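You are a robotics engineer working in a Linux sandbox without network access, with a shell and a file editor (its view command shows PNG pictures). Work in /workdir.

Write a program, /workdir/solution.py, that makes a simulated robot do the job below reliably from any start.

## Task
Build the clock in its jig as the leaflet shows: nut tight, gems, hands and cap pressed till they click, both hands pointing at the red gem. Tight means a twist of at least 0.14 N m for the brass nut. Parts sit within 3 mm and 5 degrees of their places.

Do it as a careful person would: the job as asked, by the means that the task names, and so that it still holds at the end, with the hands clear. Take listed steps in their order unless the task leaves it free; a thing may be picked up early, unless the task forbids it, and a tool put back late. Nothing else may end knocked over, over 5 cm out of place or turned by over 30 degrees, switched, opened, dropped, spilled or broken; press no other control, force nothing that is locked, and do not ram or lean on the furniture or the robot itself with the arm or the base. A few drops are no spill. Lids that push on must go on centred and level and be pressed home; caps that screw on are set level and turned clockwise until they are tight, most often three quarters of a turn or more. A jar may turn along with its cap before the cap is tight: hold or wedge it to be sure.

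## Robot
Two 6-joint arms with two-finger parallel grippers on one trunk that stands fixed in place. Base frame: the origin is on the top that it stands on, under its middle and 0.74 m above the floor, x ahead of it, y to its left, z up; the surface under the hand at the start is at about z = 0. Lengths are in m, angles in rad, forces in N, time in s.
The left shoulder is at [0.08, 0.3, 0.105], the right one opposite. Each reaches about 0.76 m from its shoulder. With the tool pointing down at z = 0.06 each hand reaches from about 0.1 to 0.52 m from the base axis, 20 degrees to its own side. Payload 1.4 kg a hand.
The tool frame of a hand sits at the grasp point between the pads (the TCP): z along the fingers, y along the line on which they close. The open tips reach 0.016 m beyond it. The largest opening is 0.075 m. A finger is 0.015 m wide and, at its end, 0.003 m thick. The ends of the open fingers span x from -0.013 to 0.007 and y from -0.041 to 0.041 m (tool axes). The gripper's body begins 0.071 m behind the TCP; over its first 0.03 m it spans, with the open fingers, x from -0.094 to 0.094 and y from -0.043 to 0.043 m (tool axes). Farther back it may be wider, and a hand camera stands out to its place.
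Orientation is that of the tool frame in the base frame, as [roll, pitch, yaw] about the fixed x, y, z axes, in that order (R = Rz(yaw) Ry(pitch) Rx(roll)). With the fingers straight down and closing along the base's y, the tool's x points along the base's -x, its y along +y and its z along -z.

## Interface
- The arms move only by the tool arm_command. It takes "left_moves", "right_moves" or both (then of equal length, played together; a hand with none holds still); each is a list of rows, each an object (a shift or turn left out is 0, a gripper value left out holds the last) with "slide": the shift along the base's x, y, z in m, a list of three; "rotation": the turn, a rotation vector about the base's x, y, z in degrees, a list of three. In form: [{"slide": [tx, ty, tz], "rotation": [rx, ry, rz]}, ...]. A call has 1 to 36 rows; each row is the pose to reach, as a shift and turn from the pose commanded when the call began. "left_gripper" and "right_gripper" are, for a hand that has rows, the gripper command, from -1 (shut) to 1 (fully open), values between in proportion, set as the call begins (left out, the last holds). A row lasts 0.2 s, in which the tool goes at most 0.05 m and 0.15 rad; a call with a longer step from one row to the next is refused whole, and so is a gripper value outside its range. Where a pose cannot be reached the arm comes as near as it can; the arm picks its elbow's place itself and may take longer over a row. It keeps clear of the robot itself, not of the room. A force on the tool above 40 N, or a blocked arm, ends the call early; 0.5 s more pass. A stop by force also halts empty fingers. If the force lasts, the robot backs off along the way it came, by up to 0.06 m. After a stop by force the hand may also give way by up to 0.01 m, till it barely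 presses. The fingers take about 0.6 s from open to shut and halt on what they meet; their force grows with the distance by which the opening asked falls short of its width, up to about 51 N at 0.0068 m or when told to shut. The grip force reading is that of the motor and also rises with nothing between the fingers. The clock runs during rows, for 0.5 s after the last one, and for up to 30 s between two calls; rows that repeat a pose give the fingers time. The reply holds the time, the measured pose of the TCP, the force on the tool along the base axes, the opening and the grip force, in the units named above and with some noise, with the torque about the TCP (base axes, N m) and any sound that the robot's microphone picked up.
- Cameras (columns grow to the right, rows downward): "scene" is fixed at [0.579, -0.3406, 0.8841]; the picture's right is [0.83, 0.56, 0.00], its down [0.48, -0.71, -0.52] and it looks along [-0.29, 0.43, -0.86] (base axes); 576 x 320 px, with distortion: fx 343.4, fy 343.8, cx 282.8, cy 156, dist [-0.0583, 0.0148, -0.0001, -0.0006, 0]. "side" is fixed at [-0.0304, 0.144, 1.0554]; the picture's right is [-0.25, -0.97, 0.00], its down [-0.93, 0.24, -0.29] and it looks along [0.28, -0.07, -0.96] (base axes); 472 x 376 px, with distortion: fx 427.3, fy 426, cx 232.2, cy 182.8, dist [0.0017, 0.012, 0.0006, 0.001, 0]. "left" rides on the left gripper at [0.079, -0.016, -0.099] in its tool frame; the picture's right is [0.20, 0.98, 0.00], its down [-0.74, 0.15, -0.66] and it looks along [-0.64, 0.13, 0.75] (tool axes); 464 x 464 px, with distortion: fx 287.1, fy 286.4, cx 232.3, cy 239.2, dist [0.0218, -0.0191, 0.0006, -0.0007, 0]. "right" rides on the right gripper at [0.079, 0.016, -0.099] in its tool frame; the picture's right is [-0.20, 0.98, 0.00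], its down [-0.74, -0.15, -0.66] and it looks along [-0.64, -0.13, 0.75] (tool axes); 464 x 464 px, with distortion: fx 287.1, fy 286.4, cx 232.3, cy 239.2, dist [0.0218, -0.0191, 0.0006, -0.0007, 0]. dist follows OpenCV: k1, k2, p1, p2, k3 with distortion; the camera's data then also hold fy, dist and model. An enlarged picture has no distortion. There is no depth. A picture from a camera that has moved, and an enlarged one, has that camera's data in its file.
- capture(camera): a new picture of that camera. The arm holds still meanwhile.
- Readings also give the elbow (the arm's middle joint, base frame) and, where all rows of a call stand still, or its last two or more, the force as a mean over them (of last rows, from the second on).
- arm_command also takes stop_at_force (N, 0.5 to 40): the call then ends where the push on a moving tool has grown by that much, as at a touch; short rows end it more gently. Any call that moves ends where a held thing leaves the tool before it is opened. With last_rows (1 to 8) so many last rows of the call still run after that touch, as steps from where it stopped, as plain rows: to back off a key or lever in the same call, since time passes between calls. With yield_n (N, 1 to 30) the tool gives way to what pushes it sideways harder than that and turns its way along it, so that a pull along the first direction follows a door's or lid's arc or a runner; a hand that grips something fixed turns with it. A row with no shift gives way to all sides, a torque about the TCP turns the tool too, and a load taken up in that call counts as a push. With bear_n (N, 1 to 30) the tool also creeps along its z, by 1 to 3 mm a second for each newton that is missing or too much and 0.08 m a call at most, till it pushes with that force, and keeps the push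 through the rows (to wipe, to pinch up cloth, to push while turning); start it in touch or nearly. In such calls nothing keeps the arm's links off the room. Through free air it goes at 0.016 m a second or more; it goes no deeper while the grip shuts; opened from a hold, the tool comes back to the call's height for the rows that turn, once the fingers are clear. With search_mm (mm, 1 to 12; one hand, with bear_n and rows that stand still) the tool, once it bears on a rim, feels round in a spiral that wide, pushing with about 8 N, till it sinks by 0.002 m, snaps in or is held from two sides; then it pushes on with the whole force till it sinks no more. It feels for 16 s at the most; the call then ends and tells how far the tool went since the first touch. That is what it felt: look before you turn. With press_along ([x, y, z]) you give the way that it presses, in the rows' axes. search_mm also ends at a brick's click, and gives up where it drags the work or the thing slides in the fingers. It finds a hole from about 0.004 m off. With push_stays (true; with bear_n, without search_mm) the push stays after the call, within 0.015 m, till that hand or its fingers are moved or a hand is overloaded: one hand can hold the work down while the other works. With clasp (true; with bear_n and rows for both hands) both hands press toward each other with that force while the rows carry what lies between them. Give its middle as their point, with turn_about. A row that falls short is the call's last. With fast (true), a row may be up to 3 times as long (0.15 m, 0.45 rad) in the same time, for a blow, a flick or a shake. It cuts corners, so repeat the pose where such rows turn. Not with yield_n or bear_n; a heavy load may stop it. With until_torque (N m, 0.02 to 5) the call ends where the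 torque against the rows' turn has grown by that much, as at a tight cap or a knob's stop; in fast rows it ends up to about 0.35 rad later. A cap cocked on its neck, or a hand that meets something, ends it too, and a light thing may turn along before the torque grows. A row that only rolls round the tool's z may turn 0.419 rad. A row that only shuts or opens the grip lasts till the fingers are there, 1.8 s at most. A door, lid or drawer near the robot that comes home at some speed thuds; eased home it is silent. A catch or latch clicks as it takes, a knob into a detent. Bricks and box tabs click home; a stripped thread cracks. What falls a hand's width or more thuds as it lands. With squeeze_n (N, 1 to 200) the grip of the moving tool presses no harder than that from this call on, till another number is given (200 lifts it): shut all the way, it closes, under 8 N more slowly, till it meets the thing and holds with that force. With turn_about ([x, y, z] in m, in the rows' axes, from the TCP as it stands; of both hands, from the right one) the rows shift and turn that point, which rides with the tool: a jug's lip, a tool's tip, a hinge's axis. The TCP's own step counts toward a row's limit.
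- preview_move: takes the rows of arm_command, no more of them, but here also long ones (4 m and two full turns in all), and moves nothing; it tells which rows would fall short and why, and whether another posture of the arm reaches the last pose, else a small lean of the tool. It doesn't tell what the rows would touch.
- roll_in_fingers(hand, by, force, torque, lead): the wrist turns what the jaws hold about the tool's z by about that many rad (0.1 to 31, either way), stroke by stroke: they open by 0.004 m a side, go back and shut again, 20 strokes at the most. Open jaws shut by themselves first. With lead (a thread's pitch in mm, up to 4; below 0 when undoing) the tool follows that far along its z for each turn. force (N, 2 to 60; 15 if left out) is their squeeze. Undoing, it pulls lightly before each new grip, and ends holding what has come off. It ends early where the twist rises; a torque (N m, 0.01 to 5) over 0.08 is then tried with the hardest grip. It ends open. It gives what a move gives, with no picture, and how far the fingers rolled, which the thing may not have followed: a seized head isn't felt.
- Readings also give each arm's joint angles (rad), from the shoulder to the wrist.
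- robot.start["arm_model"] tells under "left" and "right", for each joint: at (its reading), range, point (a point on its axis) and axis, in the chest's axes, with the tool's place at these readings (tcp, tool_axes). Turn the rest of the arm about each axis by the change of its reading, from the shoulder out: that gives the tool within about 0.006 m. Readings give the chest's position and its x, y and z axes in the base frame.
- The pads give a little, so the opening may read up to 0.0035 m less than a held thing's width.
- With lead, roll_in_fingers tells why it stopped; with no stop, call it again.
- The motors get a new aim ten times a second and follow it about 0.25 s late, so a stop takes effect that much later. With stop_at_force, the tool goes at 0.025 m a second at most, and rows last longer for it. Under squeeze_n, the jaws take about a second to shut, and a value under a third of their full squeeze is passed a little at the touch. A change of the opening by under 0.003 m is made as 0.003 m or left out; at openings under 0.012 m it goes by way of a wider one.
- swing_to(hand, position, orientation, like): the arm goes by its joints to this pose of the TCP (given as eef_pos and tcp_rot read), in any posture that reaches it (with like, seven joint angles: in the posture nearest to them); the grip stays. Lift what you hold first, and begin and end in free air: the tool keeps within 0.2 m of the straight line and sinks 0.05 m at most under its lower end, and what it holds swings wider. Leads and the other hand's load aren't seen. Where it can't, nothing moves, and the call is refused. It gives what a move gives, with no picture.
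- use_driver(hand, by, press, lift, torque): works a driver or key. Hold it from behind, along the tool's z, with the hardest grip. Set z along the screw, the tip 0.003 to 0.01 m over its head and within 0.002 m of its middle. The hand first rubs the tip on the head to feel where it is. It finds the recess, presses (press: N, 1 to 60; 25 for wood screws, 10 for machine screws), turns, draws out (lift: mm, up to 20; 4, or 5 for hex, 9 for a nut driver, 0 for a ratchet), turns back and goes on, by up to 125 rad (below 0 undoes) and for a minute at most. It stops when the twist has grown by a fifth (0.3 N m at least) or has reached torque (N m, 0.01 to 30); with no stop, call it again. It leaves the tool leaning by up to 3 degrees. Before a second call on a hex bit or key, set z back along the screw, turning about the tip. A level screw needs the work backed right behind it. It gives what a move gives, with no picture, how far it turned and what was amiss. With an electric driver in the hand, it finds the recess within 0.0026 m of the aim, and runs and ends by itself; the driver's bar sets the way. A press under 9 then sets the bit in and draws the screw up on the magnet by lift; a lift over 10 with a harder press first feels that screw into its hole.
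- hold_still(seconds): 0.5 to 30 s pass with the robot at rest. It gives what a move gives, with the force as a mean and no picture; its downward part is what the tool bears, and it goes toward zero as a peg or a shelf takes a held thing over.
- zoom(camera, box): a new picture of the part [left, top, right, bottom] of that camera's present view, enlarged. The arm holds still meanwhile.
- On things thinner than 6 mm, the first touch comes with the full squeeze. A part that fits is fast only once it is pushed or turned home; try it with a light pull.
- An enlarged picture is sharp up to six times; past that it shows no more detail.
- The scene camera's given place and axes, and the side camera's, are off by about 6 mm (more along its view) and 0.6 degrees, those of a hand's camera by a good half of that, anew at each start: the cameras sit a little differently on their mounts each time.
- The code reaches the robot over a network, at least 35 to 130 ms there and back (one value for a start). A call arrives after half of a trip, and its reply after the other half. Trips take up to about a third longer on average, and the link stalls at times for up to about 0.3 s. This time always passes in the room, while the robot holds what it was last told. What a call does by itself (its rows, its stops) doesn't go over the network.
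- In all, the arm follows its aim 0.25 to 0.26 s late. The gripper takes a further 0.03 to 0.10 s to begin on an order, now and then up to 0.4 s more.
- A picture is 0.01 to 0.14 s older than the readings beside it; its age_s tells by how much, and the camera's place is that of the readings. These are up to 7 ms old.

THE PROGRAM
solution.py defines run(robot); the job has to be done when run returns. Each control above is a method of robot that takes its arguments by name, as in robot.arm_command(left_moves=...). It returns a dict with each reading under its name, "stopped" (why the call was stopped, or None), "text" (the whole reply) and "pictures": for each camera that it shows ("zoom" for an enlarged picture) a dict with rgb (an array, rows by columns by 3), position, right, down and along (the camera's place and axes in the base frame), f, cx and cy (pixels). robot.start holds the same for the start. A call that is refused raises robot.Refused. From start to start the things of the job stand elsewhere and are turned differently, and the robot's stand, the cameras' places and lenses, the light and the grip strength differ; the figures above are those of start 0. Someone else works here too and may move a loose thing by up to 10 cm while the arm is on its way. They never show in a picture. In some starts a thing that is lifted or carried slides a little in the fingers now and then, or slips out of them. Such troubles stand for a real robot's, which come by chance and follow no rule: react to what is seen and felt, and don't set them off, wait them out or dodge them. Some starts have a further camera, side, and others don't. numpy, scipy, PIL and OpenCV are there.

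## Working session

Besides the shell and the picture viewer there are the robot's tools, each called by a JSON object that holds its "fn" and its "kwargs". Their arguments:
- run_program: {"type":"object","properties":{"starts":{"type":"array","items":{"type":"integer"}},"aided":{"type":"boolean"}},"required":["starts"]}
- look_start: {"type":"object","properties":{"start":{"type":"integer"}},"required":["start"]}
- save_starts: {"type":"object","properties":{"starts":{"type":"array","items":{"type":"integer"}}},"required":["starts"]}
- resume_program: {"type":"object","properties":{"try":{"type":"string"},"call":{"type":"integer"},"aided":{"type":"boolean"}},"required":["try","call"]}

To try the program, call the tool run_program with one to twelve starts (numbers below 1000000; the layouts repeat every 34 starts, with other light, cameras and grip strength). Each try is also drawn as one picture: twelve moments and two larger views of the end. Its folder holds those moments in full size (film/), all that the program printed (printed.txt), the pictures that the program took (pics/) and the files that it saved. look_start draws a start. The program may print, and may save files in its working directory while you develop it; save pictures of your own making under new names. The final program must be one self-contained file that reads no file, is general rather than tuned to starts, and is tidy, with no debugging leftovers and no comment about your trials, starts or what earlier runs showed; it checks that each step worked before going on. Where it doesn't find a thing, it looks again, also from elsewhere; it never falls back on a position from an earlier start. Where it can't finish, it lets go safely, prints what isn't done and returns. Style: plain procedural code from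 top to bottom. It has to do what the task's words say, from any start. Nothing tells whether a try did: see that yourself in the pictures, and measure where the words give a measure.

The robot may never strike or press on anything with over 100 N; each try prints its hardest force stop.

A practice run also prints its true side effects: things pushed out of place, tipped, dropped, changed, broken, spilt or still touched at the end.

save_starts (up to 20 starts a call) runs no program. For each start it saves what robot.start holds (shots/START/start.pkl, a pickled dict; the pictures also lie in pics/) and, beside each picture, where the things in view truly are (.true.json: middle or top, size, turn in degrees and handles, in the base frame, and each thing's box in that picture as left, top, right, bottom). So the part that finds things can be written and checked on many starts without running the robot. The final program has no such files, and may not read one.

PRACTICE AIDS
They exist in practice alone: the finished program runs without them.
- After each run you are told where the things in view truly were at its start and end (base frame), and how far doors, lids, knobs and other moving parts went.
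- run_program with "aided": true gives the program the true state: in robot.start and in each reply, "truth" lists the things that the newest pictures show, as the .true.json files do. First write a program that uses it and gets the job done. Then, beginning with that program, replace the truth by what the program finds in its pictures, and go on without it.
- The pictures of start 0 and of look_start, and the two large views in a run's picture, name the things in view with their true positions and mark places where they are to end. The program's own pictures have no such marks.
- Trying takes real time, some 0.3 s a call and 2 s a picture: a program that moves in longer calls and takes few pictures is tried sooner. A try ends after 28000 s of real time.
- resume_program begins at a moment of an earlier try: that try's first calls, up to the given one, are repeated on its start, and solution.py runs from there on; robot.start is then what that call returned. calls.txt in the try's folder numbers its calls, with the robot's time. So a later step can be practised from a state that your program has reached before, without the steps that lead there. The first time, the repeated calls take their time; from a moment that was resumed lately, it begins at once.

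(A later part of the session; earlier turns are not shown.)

```bash
cd /workdir && cat src/37_moving.py src/50_search.py src/90_job.py
```

```text
# ---------------------------------------------------------------- moving clear of things

SHOULDER = np.eye(6)[1]
LIFTS = (0, 0.06, 0.12, 0.2, 0.3, 0.45)
lenses = {}


def corners_of(kind):
    return np.concatenate([piece.points for piece in SHAPES[kind]])


def gripper_points(gap):
    """Points on the finger ends and on the rest of the gripper, in the tool frame."""
    half = gap / 2 / MM
    ends = [(x, side * (half + y), z) for z, heel, thick in ((16, -6, 3), (9, -11.6, 4.2), (2, -17.3, 5.4), (-11.3, -28, 7.7))
            for x in np.linspace(heel, 6.5, 4) for y in (0, thick) for side in (1, -1)]
    rest = [(x, side * (half + y), z) for x, y, z in ((-53, 13, -35), (-23, 15, -35), (7, 17, -35), (7, 27, -58), (-23, 20, -58), (-53, 13, -58), (-94, 4, -62))
            for side in (1, -1)]
    rest += [(-96, y, -55) for y in (-43, -25, 0, 25, 43)]
    rest += [(x, side * y, z) for x, y in ((-94, 25), (-70, 43), (-44, 43), (-18, 43), (8, 43), (45, 20)) for side in (1, 0, -1) for z in (-71, -86, -101)]
    rest += [(x, y, z) for x in (78, 95, 112) for y in (-33, 0, 33) for z in (-98, -115, -132)]
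    rest += [(x, y, z) for x in (-82, -63, -44, -25, -6) for y in (-40, 0, 40) for z in (-120, -140, -160, -180, -200)]
    return np.array(ends) * MM, np.array(rest) * MM


def clearance(heights, points):
    return np.min(points[..., 2] - height_at(heights, points))


def room_around(among, margin=10 * MM):
    return Record(fine=height_map(among, 1.5 * MM), wide=height_map(among, margin))


def fits(room, T, gap):
    ends, rest = gripper_points(gap)
    return clearance(room.fine, placed(T, ends)) > 0.3 * MM and clearance(room.wide, placed(T, rest)) > 4 * MM


def joint_way(hand, corners, step=0.09):
    way = []
    for a, b in zip(corners, corners[1:]):
        count = int(np.ceil(np.abs(b - a).max() / step))
        way += [pose_at(hand, a + (b - a) * (i + 1) / count) for i in range(count)]
        way += way[-1:]
    return way


def travel(hand, T, held=None):
    """Goes to T by the joints, lifted at the shoulder as far as it takes to pass over everything."""
    trim[hand] = 0.0
    first, last = joints_for(hand, tool(hand))[0], joints_for(hand, T)[0]
    points = np.concatenate(gripper_points(opening[hand]) + ((placed(held.inside, corners_of(held.thing.kind)),) if held else ()))
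    heights = height_map([thing for thing in things if not held or thing is not held.thing], 15 * MM)
    best = (-np.inf, None)
    for up, down in sorted(((a, b) for a in LIFTS for b in LIFTS), key=sum):
        corners = [first, first - up * SHOULDER, last - down * SHOULDER, last]
        clear = min(clearance(heights, placed(step, points)) for step in [pose_at(hand, corners[1])] + joint_way(hand, corners[1:3], 0.04))
        best = max(best, (clear, corners), key=lambda entry: entry[0])
        if clear > 15 * MM:
            break
    follow(hand, joint_way(hand, best[1]) or [T])
    if np.linalg.norm((tool(hand) - T)[:3, 3]) > 0.035:
        raise Trouble(f"the {hand} hand does not get to its aim")


def from_foot(T):
    """The way to the fingers from the middle of the zone that the robot keeps free round its nearer foot."""
    return placed(T, [0, 0, -0.02]) - [0, np.sign(T[1, 3]) * 0.3, 0]


def is_allowed(hand, T):
    """Asks whether the robot would let the hand come to T, where that is near its body."""
    if T[0, 3] > 0.22:
        return True
    first, last = joints_for(hand, tool(hand))[0], joints_for(hand, shifted(T, -3 * MM * unit(from_foot(T))))[0]
    way = joint_way(hand, [first, first - 0.3 * SHOULDER, last - 0.3 * SHOULDER, last], 0.3)
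    rows = as_rows([difference(as_read(hand, step), read_pose[hand]) for step in way])
    return "body" not in call("preview_move", **{hand + "_moves": rows})["text"]


def settle(hand, T, aside, height):
    """Takes up what the soft joints leave undone. Every move scatters a little, so it asks less with each try."""
    for moves in range(10):
        miss = difference(T, tool(hand))
        if np.linalg.norm(miss / [3 * DEG, 3 * DEG, 3 * DEG, aside, aside, height]) < 1.1 ** moves:
            return True
        if moves > 2 and np.linalg.norm(miss[3:]) > 12 * MM:
            raise Trouble(f"the {hand} hand does not get to its aim")
        follow(hand, [T], 0.01)
        if np.linalg.norm(reading[hand + "_contact_force"]) > 20:
            raise Trouble(f"something is in the way of the {hand} hand")
    return False


def rise(hand, height):
    """Goes straight up, as far as the arm can."""
    while height > 0 and joints_for(hand, shifted(tool(hand), height * UP))[1] < -0.1:
        height -= 5 * MM
    follow(hand, [shifted(tool(hand), height * UP)], 0.012)


def park(hand):
    q = np.array([90 * DEG if hand == "left" else -90 * DEG, 0.15, 1.45, 1.35, 0, 0])
    if np.abs(joints_for(hand, tool(hand))[0] - q).max() > 0.2:
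        travel(hand, pose_at(hand, q))


def bearing_of(hand, point):
    return np.arctan2(*(point - ARM_BASE[hand])[1::-1])


def viewpoint(hand, point, room, distance=0.22, aside=0.0):
    """A tool pose from which the hand's camera sees the point clear of the fingers, or None."""
    poses = []
    for lean in np.arange(-10, 61, 10) * DEG:
        for heading in np.arange(-100, 101, 20) * DEG:
            for away in np.array([1, 0.85, 1.2, 1.4]) * distance:
                R = hand_turn(bearing_of(hand, point) + heading, lean)
                T = pose(R, point - R @ placed(mount(hand), away * unit(np.array([0, -0.4, 1]))))
                screened = hidden(room.fine, (T @ mount(hand))[:3, 3], point[None] + 0.015 * UP)[0]
                poses.append((abs(heading - aside) + 1.5 * abs(lean) + 2 * abs(away / distance - 1) + 2 * screened, T))
    for _, T in sorted(poses, key=lambda entry: entry[0]):
        if joints_for(hand, T)[1] > 0.06 and np.linalg.norm(from_foot(T)) > 0.2 and fits(room, shifted(T, -0.02 * UP), FULL_GAP):
            return T
    return None


def take(hand, box=None):
    picture = call("capture", camera=hand)["pictures"][hand] if box is None else call("zoom", camera=hand, box=box)["pictures"]["zoom"]
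    read_pose[hand] = camera_pose(picture) @ inverse(mount_given[hand])
    return view_of(hand, picture)


def close_up(hand, point, radius):
    """An enlarged picture of what lies within radius of the point."""
    lens, size = lenses[hand], lenses[hand].size
    lens.T = tool(hand) @ mount(hand)
    lens.eye = lens.T[:3, 3]
    half = int(np.clip(radius / pixel_size(lens, point), size.min() / 12, size.min() / 2))
    middle = np.clip(project(lens, point), half, size - half).astype(int)
    return take(hand, [int(edge) for edge in (*(middle - half), *(middle + half))])


# ---------------------------------------------------------------- looking round

surveyed = []
fallen = set()


def look_from_above(hand, point, aside=0.0):
    """A view of the point, or None where the arm doesn't get to one."""
    T = viewpoint(hand, point, room_around(things), aside=aside)
    if T is None:
        return None
    try:
        park(partner(hand))
        travel(hand, T)
    except Trouble as trouble:
        print(f"looking round: {trouble}")
        log("TROUBLE", "looking", trouble)
        rise(hand, 0.03)
        return None
    return take(hand)


def search(kinds, near, seen=(), within=1.0, spacing=0.31):
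    """Looks over the table, nearest to a point first, till one more thing of these kinds is noted."""
    spots, floors = [0.28, the("base").T[1, 3], 0] + grid([0.24, 0.44, 0], 0.04), floor_map()
    spots[:, 2] = height_at(floors, spots)
    spots = spots[(spots[:, 2] < 0.05) & (np.linalg.norm((spots - near)[:, :2], axis=1) < within)]
    views, known = list(seen), len(loose(*kinds))
    while len(loose(*kinds)) == known:
        for view in views:
            sight = spots - view.eye
            well_seen = in_sight(view, spots, 8 * MM) & (np.linalg.norm(sight, axis=1) < spacing) & (unit(sight) @ view.T[:3, 2] > 0.8)
            spots = spots[~well_seen | hidden(floors, view.eye, spots + 4 * MM * UP)]
        if not len(spots):
            return False
        spots = spots[np.argsort(np.linalg.norm((spots - near)[:, :2], axis=1))]
        spot, spots = spots[0], spots[1:]
        hand = min(HANDS, key=lambda hand: abs(np.linalg.norm(spot - ARM_BASE[hand]) - 0.25))
        views = list(filter(None, [look_from_above(hand, spot)]))
        for kind in set(kinds) & set(LARGE):
            find_large(views, kind, LEVEL)
        find_small(views, set(kinds) & fallen)
        log("search", kinds, spot / MM, len(views), [(thing.kind, where(thing.T)) for thing in loose(*kinds)])
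    return True


def survey():
    """Calibrates both arms and their cameras, and notes where everything lies."""
    for hand in HANDS:
        mount_given[hand] = inverse(read_pose[hand]) @ camera_pose(robot.start["pictures"][hand])
        first = view_of(hand, robot.start["pictures"][hand])
        lenses[hand] = Record(K=first.K, dist=first.dist, size=np.array(first.rgb.shape[1::-1]))
        follow(hand, [shifted(tool(hand), [-0.03, 0, 0.15 - tool(hand)[2, 3]])], gap=FULL_GAP)
    views = []
    for hand, bearings in (("right", (-10, 30, 70)), ("left", (-70, -30, 10, 50))):
        for bearing in np.array(bearings) * DEG:
            travel(hand, pose(hand_turn(bearing, 3 * DEG), placed(level(ARM_BASE[hand], bearing), [0.21, 0, 0.175])))
            views.append(take(hand))
        own = views[-len(bearings):]
        learn_colour_cast(own)
        find_fingers([refreshed(view) for view in own])
        if hand == "right":
            park(hand)
    for kind in ("base", "tray", "dial"):
        find_large([refreshed(view) for view in views], kind, ROUGH)
    base = the("base").T[:3, 3]
    dial = the("dial").T[:3, 3] if all_of("dial") else base + [0.04, 0.27, 0.03]
    tray = the("tray").T[:3, 3] + TRAY_TOP * UP if all_of("tray") else base + [-0.04, -0.23, 0]
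    board = base + [0.12, -0.24, BOARD_TOP]
    for hand, point, aside in (("left", dial, 50), ("left", dial, -40), ("left", base + BASE_TOP * UP, 50), ("left", base + BASE_TOP * UP, -50),
                               ("left", tray, 0), ("left", board, 0), ("right", base + BASE_TOP * UP, 0), ("right", tray, -50),
                               ("right", tray, 50), ("right", board, 0), ("right", board + [-0.09, -0.13, 0], 0)):
        views += filter(None, [look_from_above(hand, point, aside * DEG)])
    take_bearings(views, (0.03, 6 * MM))
    for kind, near in (("dial", dial), ("tray", tray), ("board", board)):
        if not all_of(kind):
            find_large(views[7:], kind, LEVEL)
    take_bearings(views, (3 * MM,))
    for kind, near in (("dial", dial), ("tray", tray), ("board", board)):
        if not all_of(kind):
            search([kind], near)
    the("base").fixed = True
    find_small(views)
    log("survey", [(thing.kind, where(thing.T)) for thing in things])
    surveyed.extend(views)


# ---------------------------------------------------------------- the job

GEM_HOURS = {"red gem": (12,), "blue gem": (3, 6, 9), "green gem": (1, 4, 7, 10), "pink gem": (2, 5, 8, 11)}
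JOB = ["movement", "rubber washer", "dial", "steel washer", "nut",
       *[kind for kind, hours in GEM_HOURS.items() for _ in hours], "hour hand", "minute hand", "cap"]
# On what a part goes, how it is lowered and checked, and in mm: how high its seat is on that, how far over the seat it enters, and is let go.
SEATS = {
    "movement": ("base", lower_movement, movement_is_in, 20, 20, 0),
    "rubber washer": ("base", lower_washer, washer_is_down, 36, 39, 21),
    "steel washer": ("dial", lower_washer, washer_is_down, 4, 31, 13),
    "nut": ("dial", lower_nut, nut_is_on, 6, 29, 6),
    **dict.fromkeys(GEM_HOURS, ("dial", press_in, has_clicked, 4, 4, 0)),
    "hour hand": ("dial", press_in, points_at_twelve, 14, 20.5, 0),
    "minute hand": ("dial", press_in, points_at_twelve, 22, 12.5, 0),
    "cap": ("dial", press_in, has_clicked, 30, 4.5, 0),
}


def step_for(kind):
    host, lower, is_home, height, entry, drop = SEATS[kind]
    places = [turn(-UP * hour * np.pi / 6) @ [GEM_RING, 0, 0] for hour in GEM_HOURS[kind]] if kind in GEM_HOURS else [np.zeros(3)]
    seats = [level(place + height * MM * UP) for place in places]
    taken = [thing.T[:3, 3] for thing in all_of(kind) if thing.fixed]
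    seats = [seat for seat in seats if all(np.linalg.norm((the(host).T @ seat)[:3, 3] - place) > 0.01 for place in taken)]
    return Record(host=the(host), seats=seats, entry=entry * MM, drop=drop * MM, lower=lower, is_home=is_home)


def do(item):
    if item == "dial":
        fit_dial()
    else:
        install(item, step_for(item))
    if item == "nut":
        checkpoint("nut on")
        tighten_nut()


def clear_hands():
    """Lays down what is still held and takes both hands away from the clock."""
    for hand in sorted(HANDS, key=lambda hand: (holding[hand] is None, hand == "left")):
        try:
            if tool(hand)[2, 3] < 0.1:
                rise(hand, 0.04)
            if holding[hand] and still_held(holding[hand]):
                lay_down(holding[hand])
            park(hand)
        except Trouble as trouble:
            print(f"{hand} hand: {trouble}")


def run(given):
    global robot
    robot = given
    take_readings(robot.start)
    left_to_do = list(JOB)
    try:
        survey()
        checkpoint("survey")
        while left_to_do:
            do(left_to_do[0])
            checkpoint(left_to_do[0])
            left_to_do.pop(0)
    except Trouble as trouble:
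        print(f"Stopped, because {trouble}.")
        log("STOPPED", trouble)
    clear_hands()
    print("Not done: " + ", ".join(flaws + left_to_do) if flaws + left_to_do else "The clock is built.")
```

```bash
cd /workdir && cat src/70_handle.py
```

```text
# ---------------------------------------------------------------- picking up and laying down

STILL = [np.zeros(6)]
holding = {hand: None for hand in HANDS}
depth_errors = {hand: [] for hand in HANDS}  # how far from its true place the camera has seen a gripped part, in the tool frame


def gap_of(hand):
    return reading[hand + "_finger_gap"]


def set_gap(hand, gap, squeeze=200):
    return command(hand, STILL * 3, gap=gap, squeeze_n=squeeze)


def press(hand, force, search=None, rows=10):
    """Bears down, with a search after feeling round for a way in."""
    options = {"search_mm": search} if search else {}
    command(hand, STILL * (4 if search else rows), bear_n=force, press_along=[0, 0, -1], **options)


def span_of(kind):
    """The middle of the part in its own frame, and how far it reaches from there."""
    corners = corners_of(kind)
    middle = (corners.min(0) + corners.max(0)) / 2
    return middle, np.linalg.norm(corners - middle, axis=1).max()


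def inspect(hand, thing):
    """Takes a close look at a resting part. Returns whether it is there."""
    (middle, span), floors = span_of(thing.kind), floor_map()
    for reach in (0.013, 0.026):
        view = close_up(hand, placed(thing.T, middle), span + reach + 0.003)
        found = examine(view, thing, reach, floors)
        twins = [twin for twin in all_but(thing) if found and twin.kind in TUMBLING and np.linalg.norm(centre(twin) - centre(found)) < 0.011]
        if found and not any(twin.fixed for twin in twins):
            log("inspect", hand, found.kind, found.T, "q", found.quality, "s", found.score, "moved", (centre(found) - centre(thing)) / MM, "sunk", found.sunk / MM)
            if not (found.kind == "gem" and thing.kind in GEMS and tilt_of(found.T) > 45 * DEG):
                thing.kind = found.kind
            trim[hand] += found.sunk
            thing.T = shifted(found.T, found.sunk * UP)
            for twin in twins:
                forget(twin)
            return True
        log("inspect failed", thing.kind, found and (found.quality, found.score))
    return False


def look_alikes(kind):
    return [kind, "gem"] if kind in TUMBLING else [kind]


def look_for(thing, within):
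    """Looks round the place where a part has gone from."""
    forget(thing)
    search(look_alikes(thing.kind), centre(thing), within=within)


def look_afresh(thing):
    """Forgets a part and its loose neighbours, and notes them anew from nearby."""
    for rest in loose(*SMALL):
        if np.linalg.norm(centre(rest) - centre(thing)) < 0.05:
            forget(rest)
    look_for(thing, 0.08)


def look_for_fallen(thing):
    fallen.update(look_alikes(thing.kind))
    look_for(thing, 0.15)


def reach_for(hand, T):
    miss = difference(T, tool(hand))
    if np.linalg.norm(miss[3:]) > 0.015 or np.linalg.norm(miss[:3]) > 12 * DEG:
        park(partner(hand))
        travel(hand, T, holding[hand])
    settle(hand, T, 4 * MM, 4 * MM)


def shut_on(hand, kind, doubt):
    """Shuts gently, so that a part that is met badly doesn't shoot off, and then with the part's squeeze. Returns whether it is gripped."""
    hardest = GRIPS[kind][2]
    for squeeze in sorted({7, hardest}):
        set_gap(hand, 0.0, squeeze)
        log("gap", kind, squeeze, gap_of(hand) / MM)
        if not (-3.8 if squeeze == hardest else -2.4) * MM - doubt / 3 < gap_of(hand) - width_of(kind) < 1.5 * MM + doubt:
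            return False
    return True


def come_down(hand, T):
    """Takes the fingers down round a part. Tips that meet the floor when they are nearly there rest on it lightly."""
    settle(hand, shifted(T, 0.012 * UP), 2 * MM, 5 * MM)
    try:
        return settle(hand, T, 1.6 * MM, 0.9 * MM)
    except Trouble:
        if np.linalg.norm((tool(hand) - T)[:3, 3]) > 4 * MM:
            raise
    press(hand, 1)
    return True


def pick_up(thing, pick, step):
    """Grips and lifts the part. Returns how it is held, or None where it isn't as it was thought to be."""
    kind = thing.kind
    for _ in range(4):
        hand = pick.hand
        log("plan", kind, thing.T, hand, pick.T, "lean", pick.lean / DEG, "direct", pick.direct, "rough", pick.rough, pick.total, "gap", pick.gap / MM)
        if opening[hand] != pick.gap:
            set_gap(hand, pick.gap)
        reach_for(hand, shifted(pick.T, HOVER * UP))
        if not inspect(hand, thing):
            false_sightings.append(centre(thing))
            look_for(thing, 0.12)
            return None
        if kind in TUMBLING and centre(thing)[2] < TRAY_TOP:
            find_small([take(hand)])
            log("things", len(things))
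        pick = plan(thing, step)
        if thing.kind != kind or pick is None:
            return None
        miss = difference(shifted(pick.T, HOVER * UP), tool(hand))
        if pick.hand == hand and np.linalg.norm(miss[3:]) < 9 * MM and np.linalg.norm(miss[:3]) < 12 * DEG:
            break
    else:
        return None
    if opening[hand] != pick.gap:
        set_gap(hand, pick.gap)
    arrived = come_down(hand, pick.T)
    if arrived and pick.higher == 3:
        press(hand, 2)
    inside = inverse(tool(hand)) @ thing.T
    log("arrived", arrived, dm(difference(pick.T, tool(hand))))
    if not (arrived and shut_on(hand, kind, 2.5 * MM * pick.rough)):
        set_gap(hand, pick.gap)
        rise(hand, HOVER)
        return None
    squared = turn_onto(inside[:3, 2], inside[:3, 2] * [1, pick.rough, 1]) @ inside[:3, :3]
    holding[hand] = Record(hand=hand, thing=thing, pick=pick, direct=pick.direct, slid=False, error=np.median(depth_errors[hand] or [np.zeros(3)], axis=0),
                           inside=by_waist(kind, squared, placed(inside, waist(kind)) * [1, 0, 1]))
    rise(hand, HOVER)
    check_grip(holding[hand])
    return holding[hand]


def still_held(held):
    """The movement may also hang by the thinner parts of its shaft."""
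    return gap_of(held.hand) > (0.5 * MM if held.thing.kind == "movement" else width_of(held.thing.kind) - 4.5 * MM)


def check_grip(held):
    """Looks how the part sits in the fingers now."""
    hand, kind = held.hand, held.thing.kind
    if not still_held(held):
        raise Trouble(f"the {kind} slipped out of the fingers")
    if kind == "movement" and gap_of(hand) < 5.5 * MM and not held.slid:
        held.inside, held.direct, held.slid = held.inside @ pose(None, -0.02 * UP), False, True
        raise Trouble("the movement has slid down in the fingers")
    middle, span = span_of(kind)
    view = close_up(hand, placed(tool(hand) @ held.inside, middle), span + 0.008)
    expected = view.tool @ by_waist(kind, held.inside[:3, :3], (placed(held.inside, waist(kind)) + held.error) * [1, 0, 1])
    slack = [1 * DEG, 3 * DEG, 5 * DEG if kind in POINTED else 1 * DEG, 1.5 * MM, 0.15 * MM, 2 * MM]
    found = fit_small(view, kind, expected, slack, 1.2 * MM, view.tool[:3, :3])
    if found.quality < 0.5 or np.linalg.norm(centre(found) - placed(expected, waist(kind))) > 1.5 * MM:
        starts = [by_waist(kind, turn(view.tool[:3, 1] * tip * DEG) @ expected[:3, :3], placed(expected, waist(kind)) + view.tool[:3, :3] @ [x * MM, 0, z * MM])
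                  for tip, x, z in ((0, -2.5, 0), (0, 2.5, 0), (0, 0, 2.5), (0, 0, -2.5), (-10, 0, 0), (10, 0, 0), (-22, 0, 0), (22, 0, 0))]
        starts += [T for _, T in overlay(view, kind, [expected] + starts[4:], 6 * MM)[:2]]
        others = [fit_small(view, kind, T, slack, 1.5 * MM, view.tool[:3, :3], expected) for T in starts]
        found = max([found] + others, key=lambda found: found.quality + 0.2 * found.score - 12 * np.linalg.norm(centre(found) - placed(expected, waist(kind))))
    log("in hand", kind, "q", found.quality, "s", found.score, dm(difference(inverse(view.tool) @ found.T, held.inside)), placed(inverse(view.tool) @ found.T, waist(kind)) / MM)
    if found.quality > 0.35:
        held.inside = shifted(inverse(view.tool) @ found.T, -held.error)
    held.thing.T = view.tool @ held.inside


def let_go(held, height=HOVER):
    held.thing.T = tool(held.hand) @ held.inside
    holding[held.hand] = None
    set_gap(held.hand, open_gap(held.thing.kind))
    rise(held.hand, height)


def lay_down(held):
    """Sets the part down gently on a free spot, or else where it came from."""
    hand, thing = held.hand, held.thing
    room = room_around(all_but(thing))
    way = way_to_lay(hand, thing.kind, held.inside, free_spots(thing), room, 0.02) or held.pick
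    log("lay", way.T, way.T @ held.inside)
    thing.laid += 1
    reach_for(hand, shifted(way.T, HOVER * UP))
    check_grip(held)
    settle(hand, shifted(way.T, 6 * MM * UP), 2.5 * MM, 2 * MM)
    press(hand, 2)
    log("laid", dm(difference(tool(hand), way.T)), tool(hand) @ held.inside, reading[hand + "_contact_force"])
    let_go(held)
    if not inspect(hand, thing):
        look_for(thing, 0.12)


def find_another(kinds):
    """Searches the table. Where that shows nothing, the part may have been taken for something else, so it starts afresh."""
    near = the("base").T[:3, 3] + [-0.12, -0.05, 0]
    if search(kinds, near, surveyed if "movement" in kinds else ()):
        return
    false_sightings.clear()
    fallen.update(kinds)
    things[:] = [thing for thing in things if thing.fixed or thing.kind not in SMALL]
    if not search(kinds, near, spacing=0.26):
        raise Trouble(f"no {kinds[0]} was found")


def fetch(kind, step):
    """Finds a part of this kind and takes it so that it can go straight to a seat, laying it over if need be."""
    kinds = look_alikes(kind)
    for _ in range(10):
        if not loose(*kinds):
            find_another(kinds)
        plans = [(pick, thing) for thing in loose(*kinds) if (pick := plan(thing, step))]
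        if not plans:
            false_sightings.append(centre(loose(*kinds)[0]))
            look_afresh(loose(*kinds)[0])
            continue
        pick, thing = min(plans, key=lambda entry: entry[0].total + 5 * (entry[1].kind != kind))
        try:
            held = pick_up(thing, pick, step)
        finally:
            if not any(holding.values()):
                failed_picks.append(pick)
        if held and held.direct:
            return held
        if held:
            lay_down(held)
    raise Trouble(f"the {kind} could not be gripped")


def recover(keep):
    """After a mishap: lifts the hands, lays down what they hold unless it is to be kept, and looks for what fell."""
    for hand in HANDS:
        held = holding[hand]
        if held and not still_held(held):
            holding[hand], held.thing.T = None, tool(hand) @ held.inside
            set_gap(hand, open_gap(held.thing.kind))
        if tool(hand)[2, 3] < 0.11:
            rise(hand, 0.03)
        if held and not holding[hand]:
            look_for_fallen(held.thing)
        elif held and not (keep and held.direct):
            lay_down(held)
```

```bash
cd /workdir && cat src/72_install.py
```

```text
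# ---------------------------------------------------------------- setting parts in

PUSH, SEARCH, TRIES, OVER_PIN = 28, 6, 6, 0.083
# Ever wider ways over a seat on which a part is rubbed to find its hole, in mm ahead and to the left.
STROKES = ([], [(3.5, 0), (-3.5, 0)], [(3.5, 2), (-3.5, 2), (-3.5, -2), (3.5, -2)])
# The gap between the finger tips for pressing on a part, and the height of its top, in mm.
TOPS = {"rubber washer": (13, 4), "steel washer": (13, 2), "hour hand": (6, 8), "minute hand": (6, 8), "cap": (0, 12), **dict.fromkeys(GEMS, (0, 13.2))}

flaws = []


def move_jig(change):
    for thing in things:
        if thing.fixed:
            thing.T = change @ thing.T


def check_host(hand, host, least=0.2):
    """Takes the place of the base or the dial anew, as this hand's camera sees it from where it is."""
    view, shape = take(hand), SHAPES[host.kind]
    slack = [0.7 * DEG, 0.7 * DEG, 2 * DEG, 4 * MM, 4 * MM, 2.5 * MM]
    found = fit([view], shape, host.T, slack, 4 * MM)
    if found.quality < 0.5 or np.linalg.norm((found.T - host.T)[:3, 3]) > 3 * MM:
        starts = match(view, shape, [shifted(host.T, z * MM * UP) for z in (-4, 0, 4)], grid([0.014, 0.014, 0], 2 * MM), 2 * MM)
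        found = max([found] + [fit([view], shape, T, slack, 2.5 * MM, expected=host.T) for _, T in starts[:2]], key=lambda found: found.quality)
    log("host", host.kind, "q", found.quality, dm(difference(found.T, host.T)))
    if found.quality < least:
        raise Trouble(f"the {hand} camera does not show the {host.kind}")
    if host.fixed:
        move_jig(found.T @ inverse(host.T))
    host.T = found.T


def seat_of(step, height=0.0):
    return step.host.T @ step.spun @ pose(None, UP * height)


def offset_from_seat(held, step):
    return placed(inverse(seat_of(step)), (tool(held.hand) @ held.inside)[:3, 3])


def line_up(held, step):
    """Brings the part right over its seat, looking at both before each move. A ring gets a last look before it goes down."""
    near = False
    for looks in range(6):
        check_host(held.hand, step.host)
        check_grip(held)
        if held.thing.kind not in POINTED:
            step.spun = step.spun @ level((0, 0, 0), yaw_of(inverse(seat_of(step)) @ held.thing.T))
        off, askew = offset_from_seat(held, step), np.linalg.norm(difference(held.thing.T, seat_of(step))[:3])
        log("off", off / MM, askew / DEG)
        if near and np.hypot(*off[:2]) < (0.6 + 0.3 * looks) * MM:
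            return
        near = np.hypot(*off[:2]) < 3.5 * MM and askew < 3 * DEG
        settle(held.hand, seat_of(step, step.entry + (3 if near else 8) * MM) @ inverse(held.inside), (0.9 if near else 1.8) * MM, 2 * MM)
        log("settled", offset_from_seat(held, step) / MM)
        if near and not step.drop:
            return
    raise Trouble(f"the {held.thing.kind} could not be lined up")


def crooked(held):
    """Whether the gem sits askew between the pads."""
    return abs(held.inside[1, 2]) > np.sin(4 * DEG) or gap_of(held.hand) > width_of(held.thing.kind) - 0.6 * MM


def gauge_depth(held, step):
    """Stands the gem's stem on the dial beside its hole. The height at which it then shows tells how the camera misjudges distance."""
    hand = held.hand
    inward = -7 * MM * unit((seat_of(step) - step.host.T)[:3, 3] * [1, 1, 0])
    settle(hand, shifted(seat_of(step, step.entry + 4 * MM), inward) @ inverse(held.inside), 1.5 * MM, 2 * MM)
    press(hand, 3)
    check_host(hand, step.host)
    check_grip(held)
    sight = unit(placed(held.inside, waist(held.thing.kind)) - mount(hand)[:3, 3])
    too_high = np.clip(offset_from_seat(held, step)[2] - step.entry, -5 * MM, 5 * MM)
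    log("gauge", hand, offset_from_seat(held, step) / MM, reading[hand + "_contact_force"])
    change = sight * too_high / (tool(hand)[2, :3] @ sight)
    held.inside, held.error = shifted(held.inside, -change), held.error + change
    if not crooked(held):
        depth_errors[hand].append(held.error)
    rise(hand, 5 * MM)


def sink_to(held, step, height, force):
    """Lets the part down till it bears, feeling for the way if it does so too high."""
    for search in (None, None, SEARCH, None):
        press(held.hand, force, search)
        log("sunk to", offset_from_seat(held, step) / MM, reading[held.hand + "_contact_force"])
        if not still_held(held):
            break
        if offset_from_seat(held, step)[2] < height + 3.5 * MM:
            return
    raise Trouble(f"the {held.thing.kind} does not go down to its seat")


def clicked():
    """Whether the part has clicked home and has not popped out again."""
    heard = " ".join(sounds)
    return max(heard.rfind("snap"), heard.rfind("click")) > heard.rfind("pop")


def lower_movement(held, step):
    sink_to(held, step, 0.0, 6)


def thread_on(held, step, height):
    """Lowers a ring over the shaft to this height, and looks that it hasn't caught on the way."""
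    follow(held.hand, [seat_of(step, height) @ inverse(held.inside)], 0.004)
    check_grip(held)
    log("ring at", offset_from_seat(held, step) / MM, tilt_of(held.thing.T) / DEG)
    if np.hypot(*offset_from_seat(held, step)[:2]) > 4.5 * MM or tilt_of(held.thing.T) > 15 * DEG:
        held.direct = False
        raise Trouble(f"the {held.thing.kind} does not go over the shaft")


def lower_washer(held, step):
    """From the top of the thread the washer slides down by itself."""
    thread_on(held, step, step.drop)


def lower_nut(held, step):
    thread_on(held, step, 0.014)
    sink_to(held, step, step.drop, 3)


def rub(held, step, stroke):
    """Slides the part along the stroke and to the middle of its seat, under a light push."""
    ahead = unit(-tool(held.hand)[:3, 0] * [1, 1, 0])
    off = (tool(held.hand) @ held.inside - seat_of(step))[:3, 3] * [1, 1, 0]
    if np.linalg.norm(off) > 7 * MM or not still_held(held):
        raise Trouble(f"the {held.thing.kind} has skidded off its seat")
    way = [np.eye(4)]
    for x, y in stroke + [(0, 0)] * 3:
        way += between(way[-1], pose(None, (x * ahead + y * np.cross(UP, ahead)) * MM - off), 1.2 * MM, 1)
    command(held.hand, [difference(T, way[0]) for T in way[1:]], bear_n=5, press_along=[0, 0, -1])
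    log("rubbed to", offset_from_seat(held, step) / MM, reading[held.hand + "_contact_force"])


def press_in(held, step):
    """Presses the part till it clicks, rubbing it over its seat while it doesn't. One that is in without a click is left there.

    After the click some push is kept on, or the hand would pull the part out again as it springs back.
    """
    hand, entered = held.hand, max(step.entry - 3.5 * MM, 7.5 * MM)
    press(hand, 5)
    log("touched at", offset_from_seat(held, step) / MM, reading[hand + "_contact_force"])
    for stroke in STROKES:
        if stroke or np.hypot(*offset_from_seat(held, step)[:2]) > 0.9 * MM:
            rub(held, step, stroke)
        if not clicked() and offset_from_seat(held, step)[2] < entered:
            press(hand, PUSH)
            log("pressed to", offset_from_seat(held, step) / MM, reading[hand + "_contact_force"])
            press(hand, 7 if clicked() else 1, rows=5)
            log("relaxed to", offset_from_seat(held, step) / MM, reading[hand + "_contact_force"])
        if clicked():
            return
    check_host(hand, step.host)
    check_grip(held)
    log("no click at", offset_from_seat(held, step) / MM)
    on_pin = step.entry > 0.01 and offset_from_seat(held, step)[2] < entered
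    if np.linalg.norm(offset_from_seat(held, step) / ([3 * MM, 3 * MM, 1] if on_pin else [1.7 * MM, 1.7 * MM, 5 * MM])) > 1:
        rise(hand, 5 * MM)
        if not clicked():
            raise Trouble(f"the {held.thing.kind} does not find its way in")
        press(hand, 1)


def press_on_top(held, step, force):
    """Pushes the part down with the finger tips, which straddle the shaft where that stands out."""
    hand, (gap, top) = held.hand, TOPS[held.thing.kind]
    R = tool(hand)[:3, :3]
    lowest = [np.clip(-60 * R[2, 0], -5, 5) * MM, 0, 0.016]
    set_gap(hand, gap * MM)
    for height, allowed in ((0.018, 2 * MM), (0.008, 0.8 * MM)):
        settle(hand, pose(R, seat_of(step, top * MM + height)[:3, 3] - R @ lowest), allowed, 2 * MM)
    press(hand, force)
    log("pressed on top", placed(inverse(seat_of(step)), placed(tool(hand), lowest)) / MM, reading[hand + "_contact_force"])
    press(hand, 1, rows=5)
    rise(hand, 0.03)
    set_gap(hand, open_gap(held.thing.kind))


def lie_on_seat(held, step):
    """Looks how the part lies, in the frame of its seat. None where it isn't about on the seat."""
    hand, kind = held.hand, held.thing.kind
    check_host(hand, step.host)
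    view = close_up(hand, seat_of(step)[:3, 3], span_of(kind)[1] + 0.02)
    starts = [seat_of(step, height) for height in (0, 4 * MM)]
    if "hand" in kind:
        turned = [seat_of(step, height * MM) @ level((0, 0, 0), yaw * DEG) for height in (0, 4, 8) for yaw in range(0, 360, 8)]
        starts += [T for _, T in trace(view, kind, turned, 1.6 * MM)[:4]]
    found = max((fit_small(view, kind, T, [5 * DEG] * 3 + [2 * MM, 2 * MM, 3 * MM], 2 * MM) for T in starts), key=lambda found: found.quality)
    lies = inverse(seat_of(step)) @ found.T
    log("lies", kind, lies, found.quality, found.score)
    return lies if found.quality > 0.45 and np.hypot(*lies[:2, 3]) < 4 * MM else None


def lies_home(held, step):
    lies = lie_on_seat(held, step)
    return lies is not None and abs(lies[2, 3]) < 5.5 * MM and tilt_of(lies) < 9 * DEG


def movement_is_in(held, step):
    """Looks from where the hand is, and in doubt from higher up on either side."""
    return lies_home(held, step) or any(look_from_above(held.hand, seat_of(step)[:3, 3], aside * DEG) and lies_home(held, step) for aside in (40, -40))


def washer_is_down(held, step):
    if lies_home(held, step):
        return True
    press_on_top(held, step, 3)
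    return lies_home(held, step)


def nut_is_on(held, step):
    """Feels for the nut on the thread."""
    hand = held.hand
    settle(hand, seat_of(step, step.drop) @ inverse(held.inside), 2 * MM, 2 * MM)
    set_gap(hand, 0.0, 10)
    there = still_held(held)
    set_gap(hand, open_gap("nut"))
    rise(hand, 0.035)
    return there


def has_clicked(held, step):
    for _ in range(2):
        if not clicked() and lies_home(held, step):
            press_on_top(held, step, PUSH)
    log("placed", lies_home(held, step))
    return clicked()


def turn_on_shaft(held, step, lies):
    """Pinches the hub of a clock hand above its blade and turns it toward its place."""
    hand, R = held.hand, held.inside[:3, :3].T
    grip = pose(R, [0, 0, max(lies[2, 3], 0) + 4.2 * MM] - R @ [0, 0, 0.016])
    first, last = (seat_of(step) @ level((0, 0, 0), np.clip(share * yaw_of(lies), -0.5, 0.5)) @ grip for share in (0.5, -0.5))
    set_gap(hand, open_gap(held.thing.kind))
    settle(hand, shifted(first, 0.012 * UP), 1.5 * MM, 3 * MM)
    settle(hand, first, 1 * MM, 0.9 * MM)
    set_gap(hand, 0.0, 15)
    follow(hand, [last])
    set_gap(hand, open_gap(held.thing.kind))
    rise(hand, 0.03)


def points_at_twelve(held, step):
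    """Turns a clock hand that has not clicked yet to the red gem and presses it. After the click it no longer turns."""
    for tries in range(5):
        set_gap(held.hand, 0.05)
        lies = lie_on_seat(held, step)
        if clicked() and lies is not None and abs(yaw_of(lies)) > 5 * DEG:
            flaws.append(f"aiming the {held.thing.kind} at the red gem")
        if clicked() or lies is None:
            break
        if abs(yaw_of(lies)) > (2.5 + 0.5 * tries) * DEG:
            turn_on_shaft(held, step, lies)
        else:
            press_on_top(held, step, PUSH)
    return clicked()


def set_in(held, step, missed):
    """Takes the part to its seat, lets go and checks it. One that slips out over the seat may have dropped into it."""
    hand, thing = held.hand, held.thing
    way = way_to_set(hand, thing.kind, held.inside, step, room_around(all_but(thing)), 0.01)
    if way is None:
        held.direct = False
        raise Trouble(f"the {thing.kind} cannot reach its seat as it is held")
    step.spun = way.spun
    sounds.clear()
    reach_for(hand, shifted(way.T, (step.entry + 0.010) * UP))
    try:
        line_up(held, step)
        if thing.kind in GEMS and (len(depth_errors[hand]) < 3 or missed or crooked(held)):
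            gauge_depth(held, step)
            line_up(held, step)
        step.lower(held, step)
    except Trouble as trouble:
        log("TROUBLE in set_in", trouble, still_held(held))
        if still_held(held) and not clicked():
            raise
    let_go(held, max(OVER_PIN - placed(tool(hand), 0.016 * UP)[2], 0.0))
    thing.T = step.host.T @ way.seat
    if not step.is_home(held, step):
        look_for_fallen(thing)
        raise Trouble(f"the {thing.kind} is not home")
    thing.T, thing.fixed = step.host.T @ way.seat, True


def install(kind, step):
    """Sets a part of this kind in a free seat of the step, and tries again where that fails."""
    for attempt in range(TRIES):
        try:
            if attempt:
                recover(keep=attempt % 2 == 1)
            return set_in(holding["left"] or holding["right"] or fetch(kind, step), step, attempt > 0)
        except Trouble as trouble:
            print(f"{kind}: {trouble}")
            log("TROUBLE", kind, trouble)
    raise Trouble(f"the {kind} could not be set in")
```

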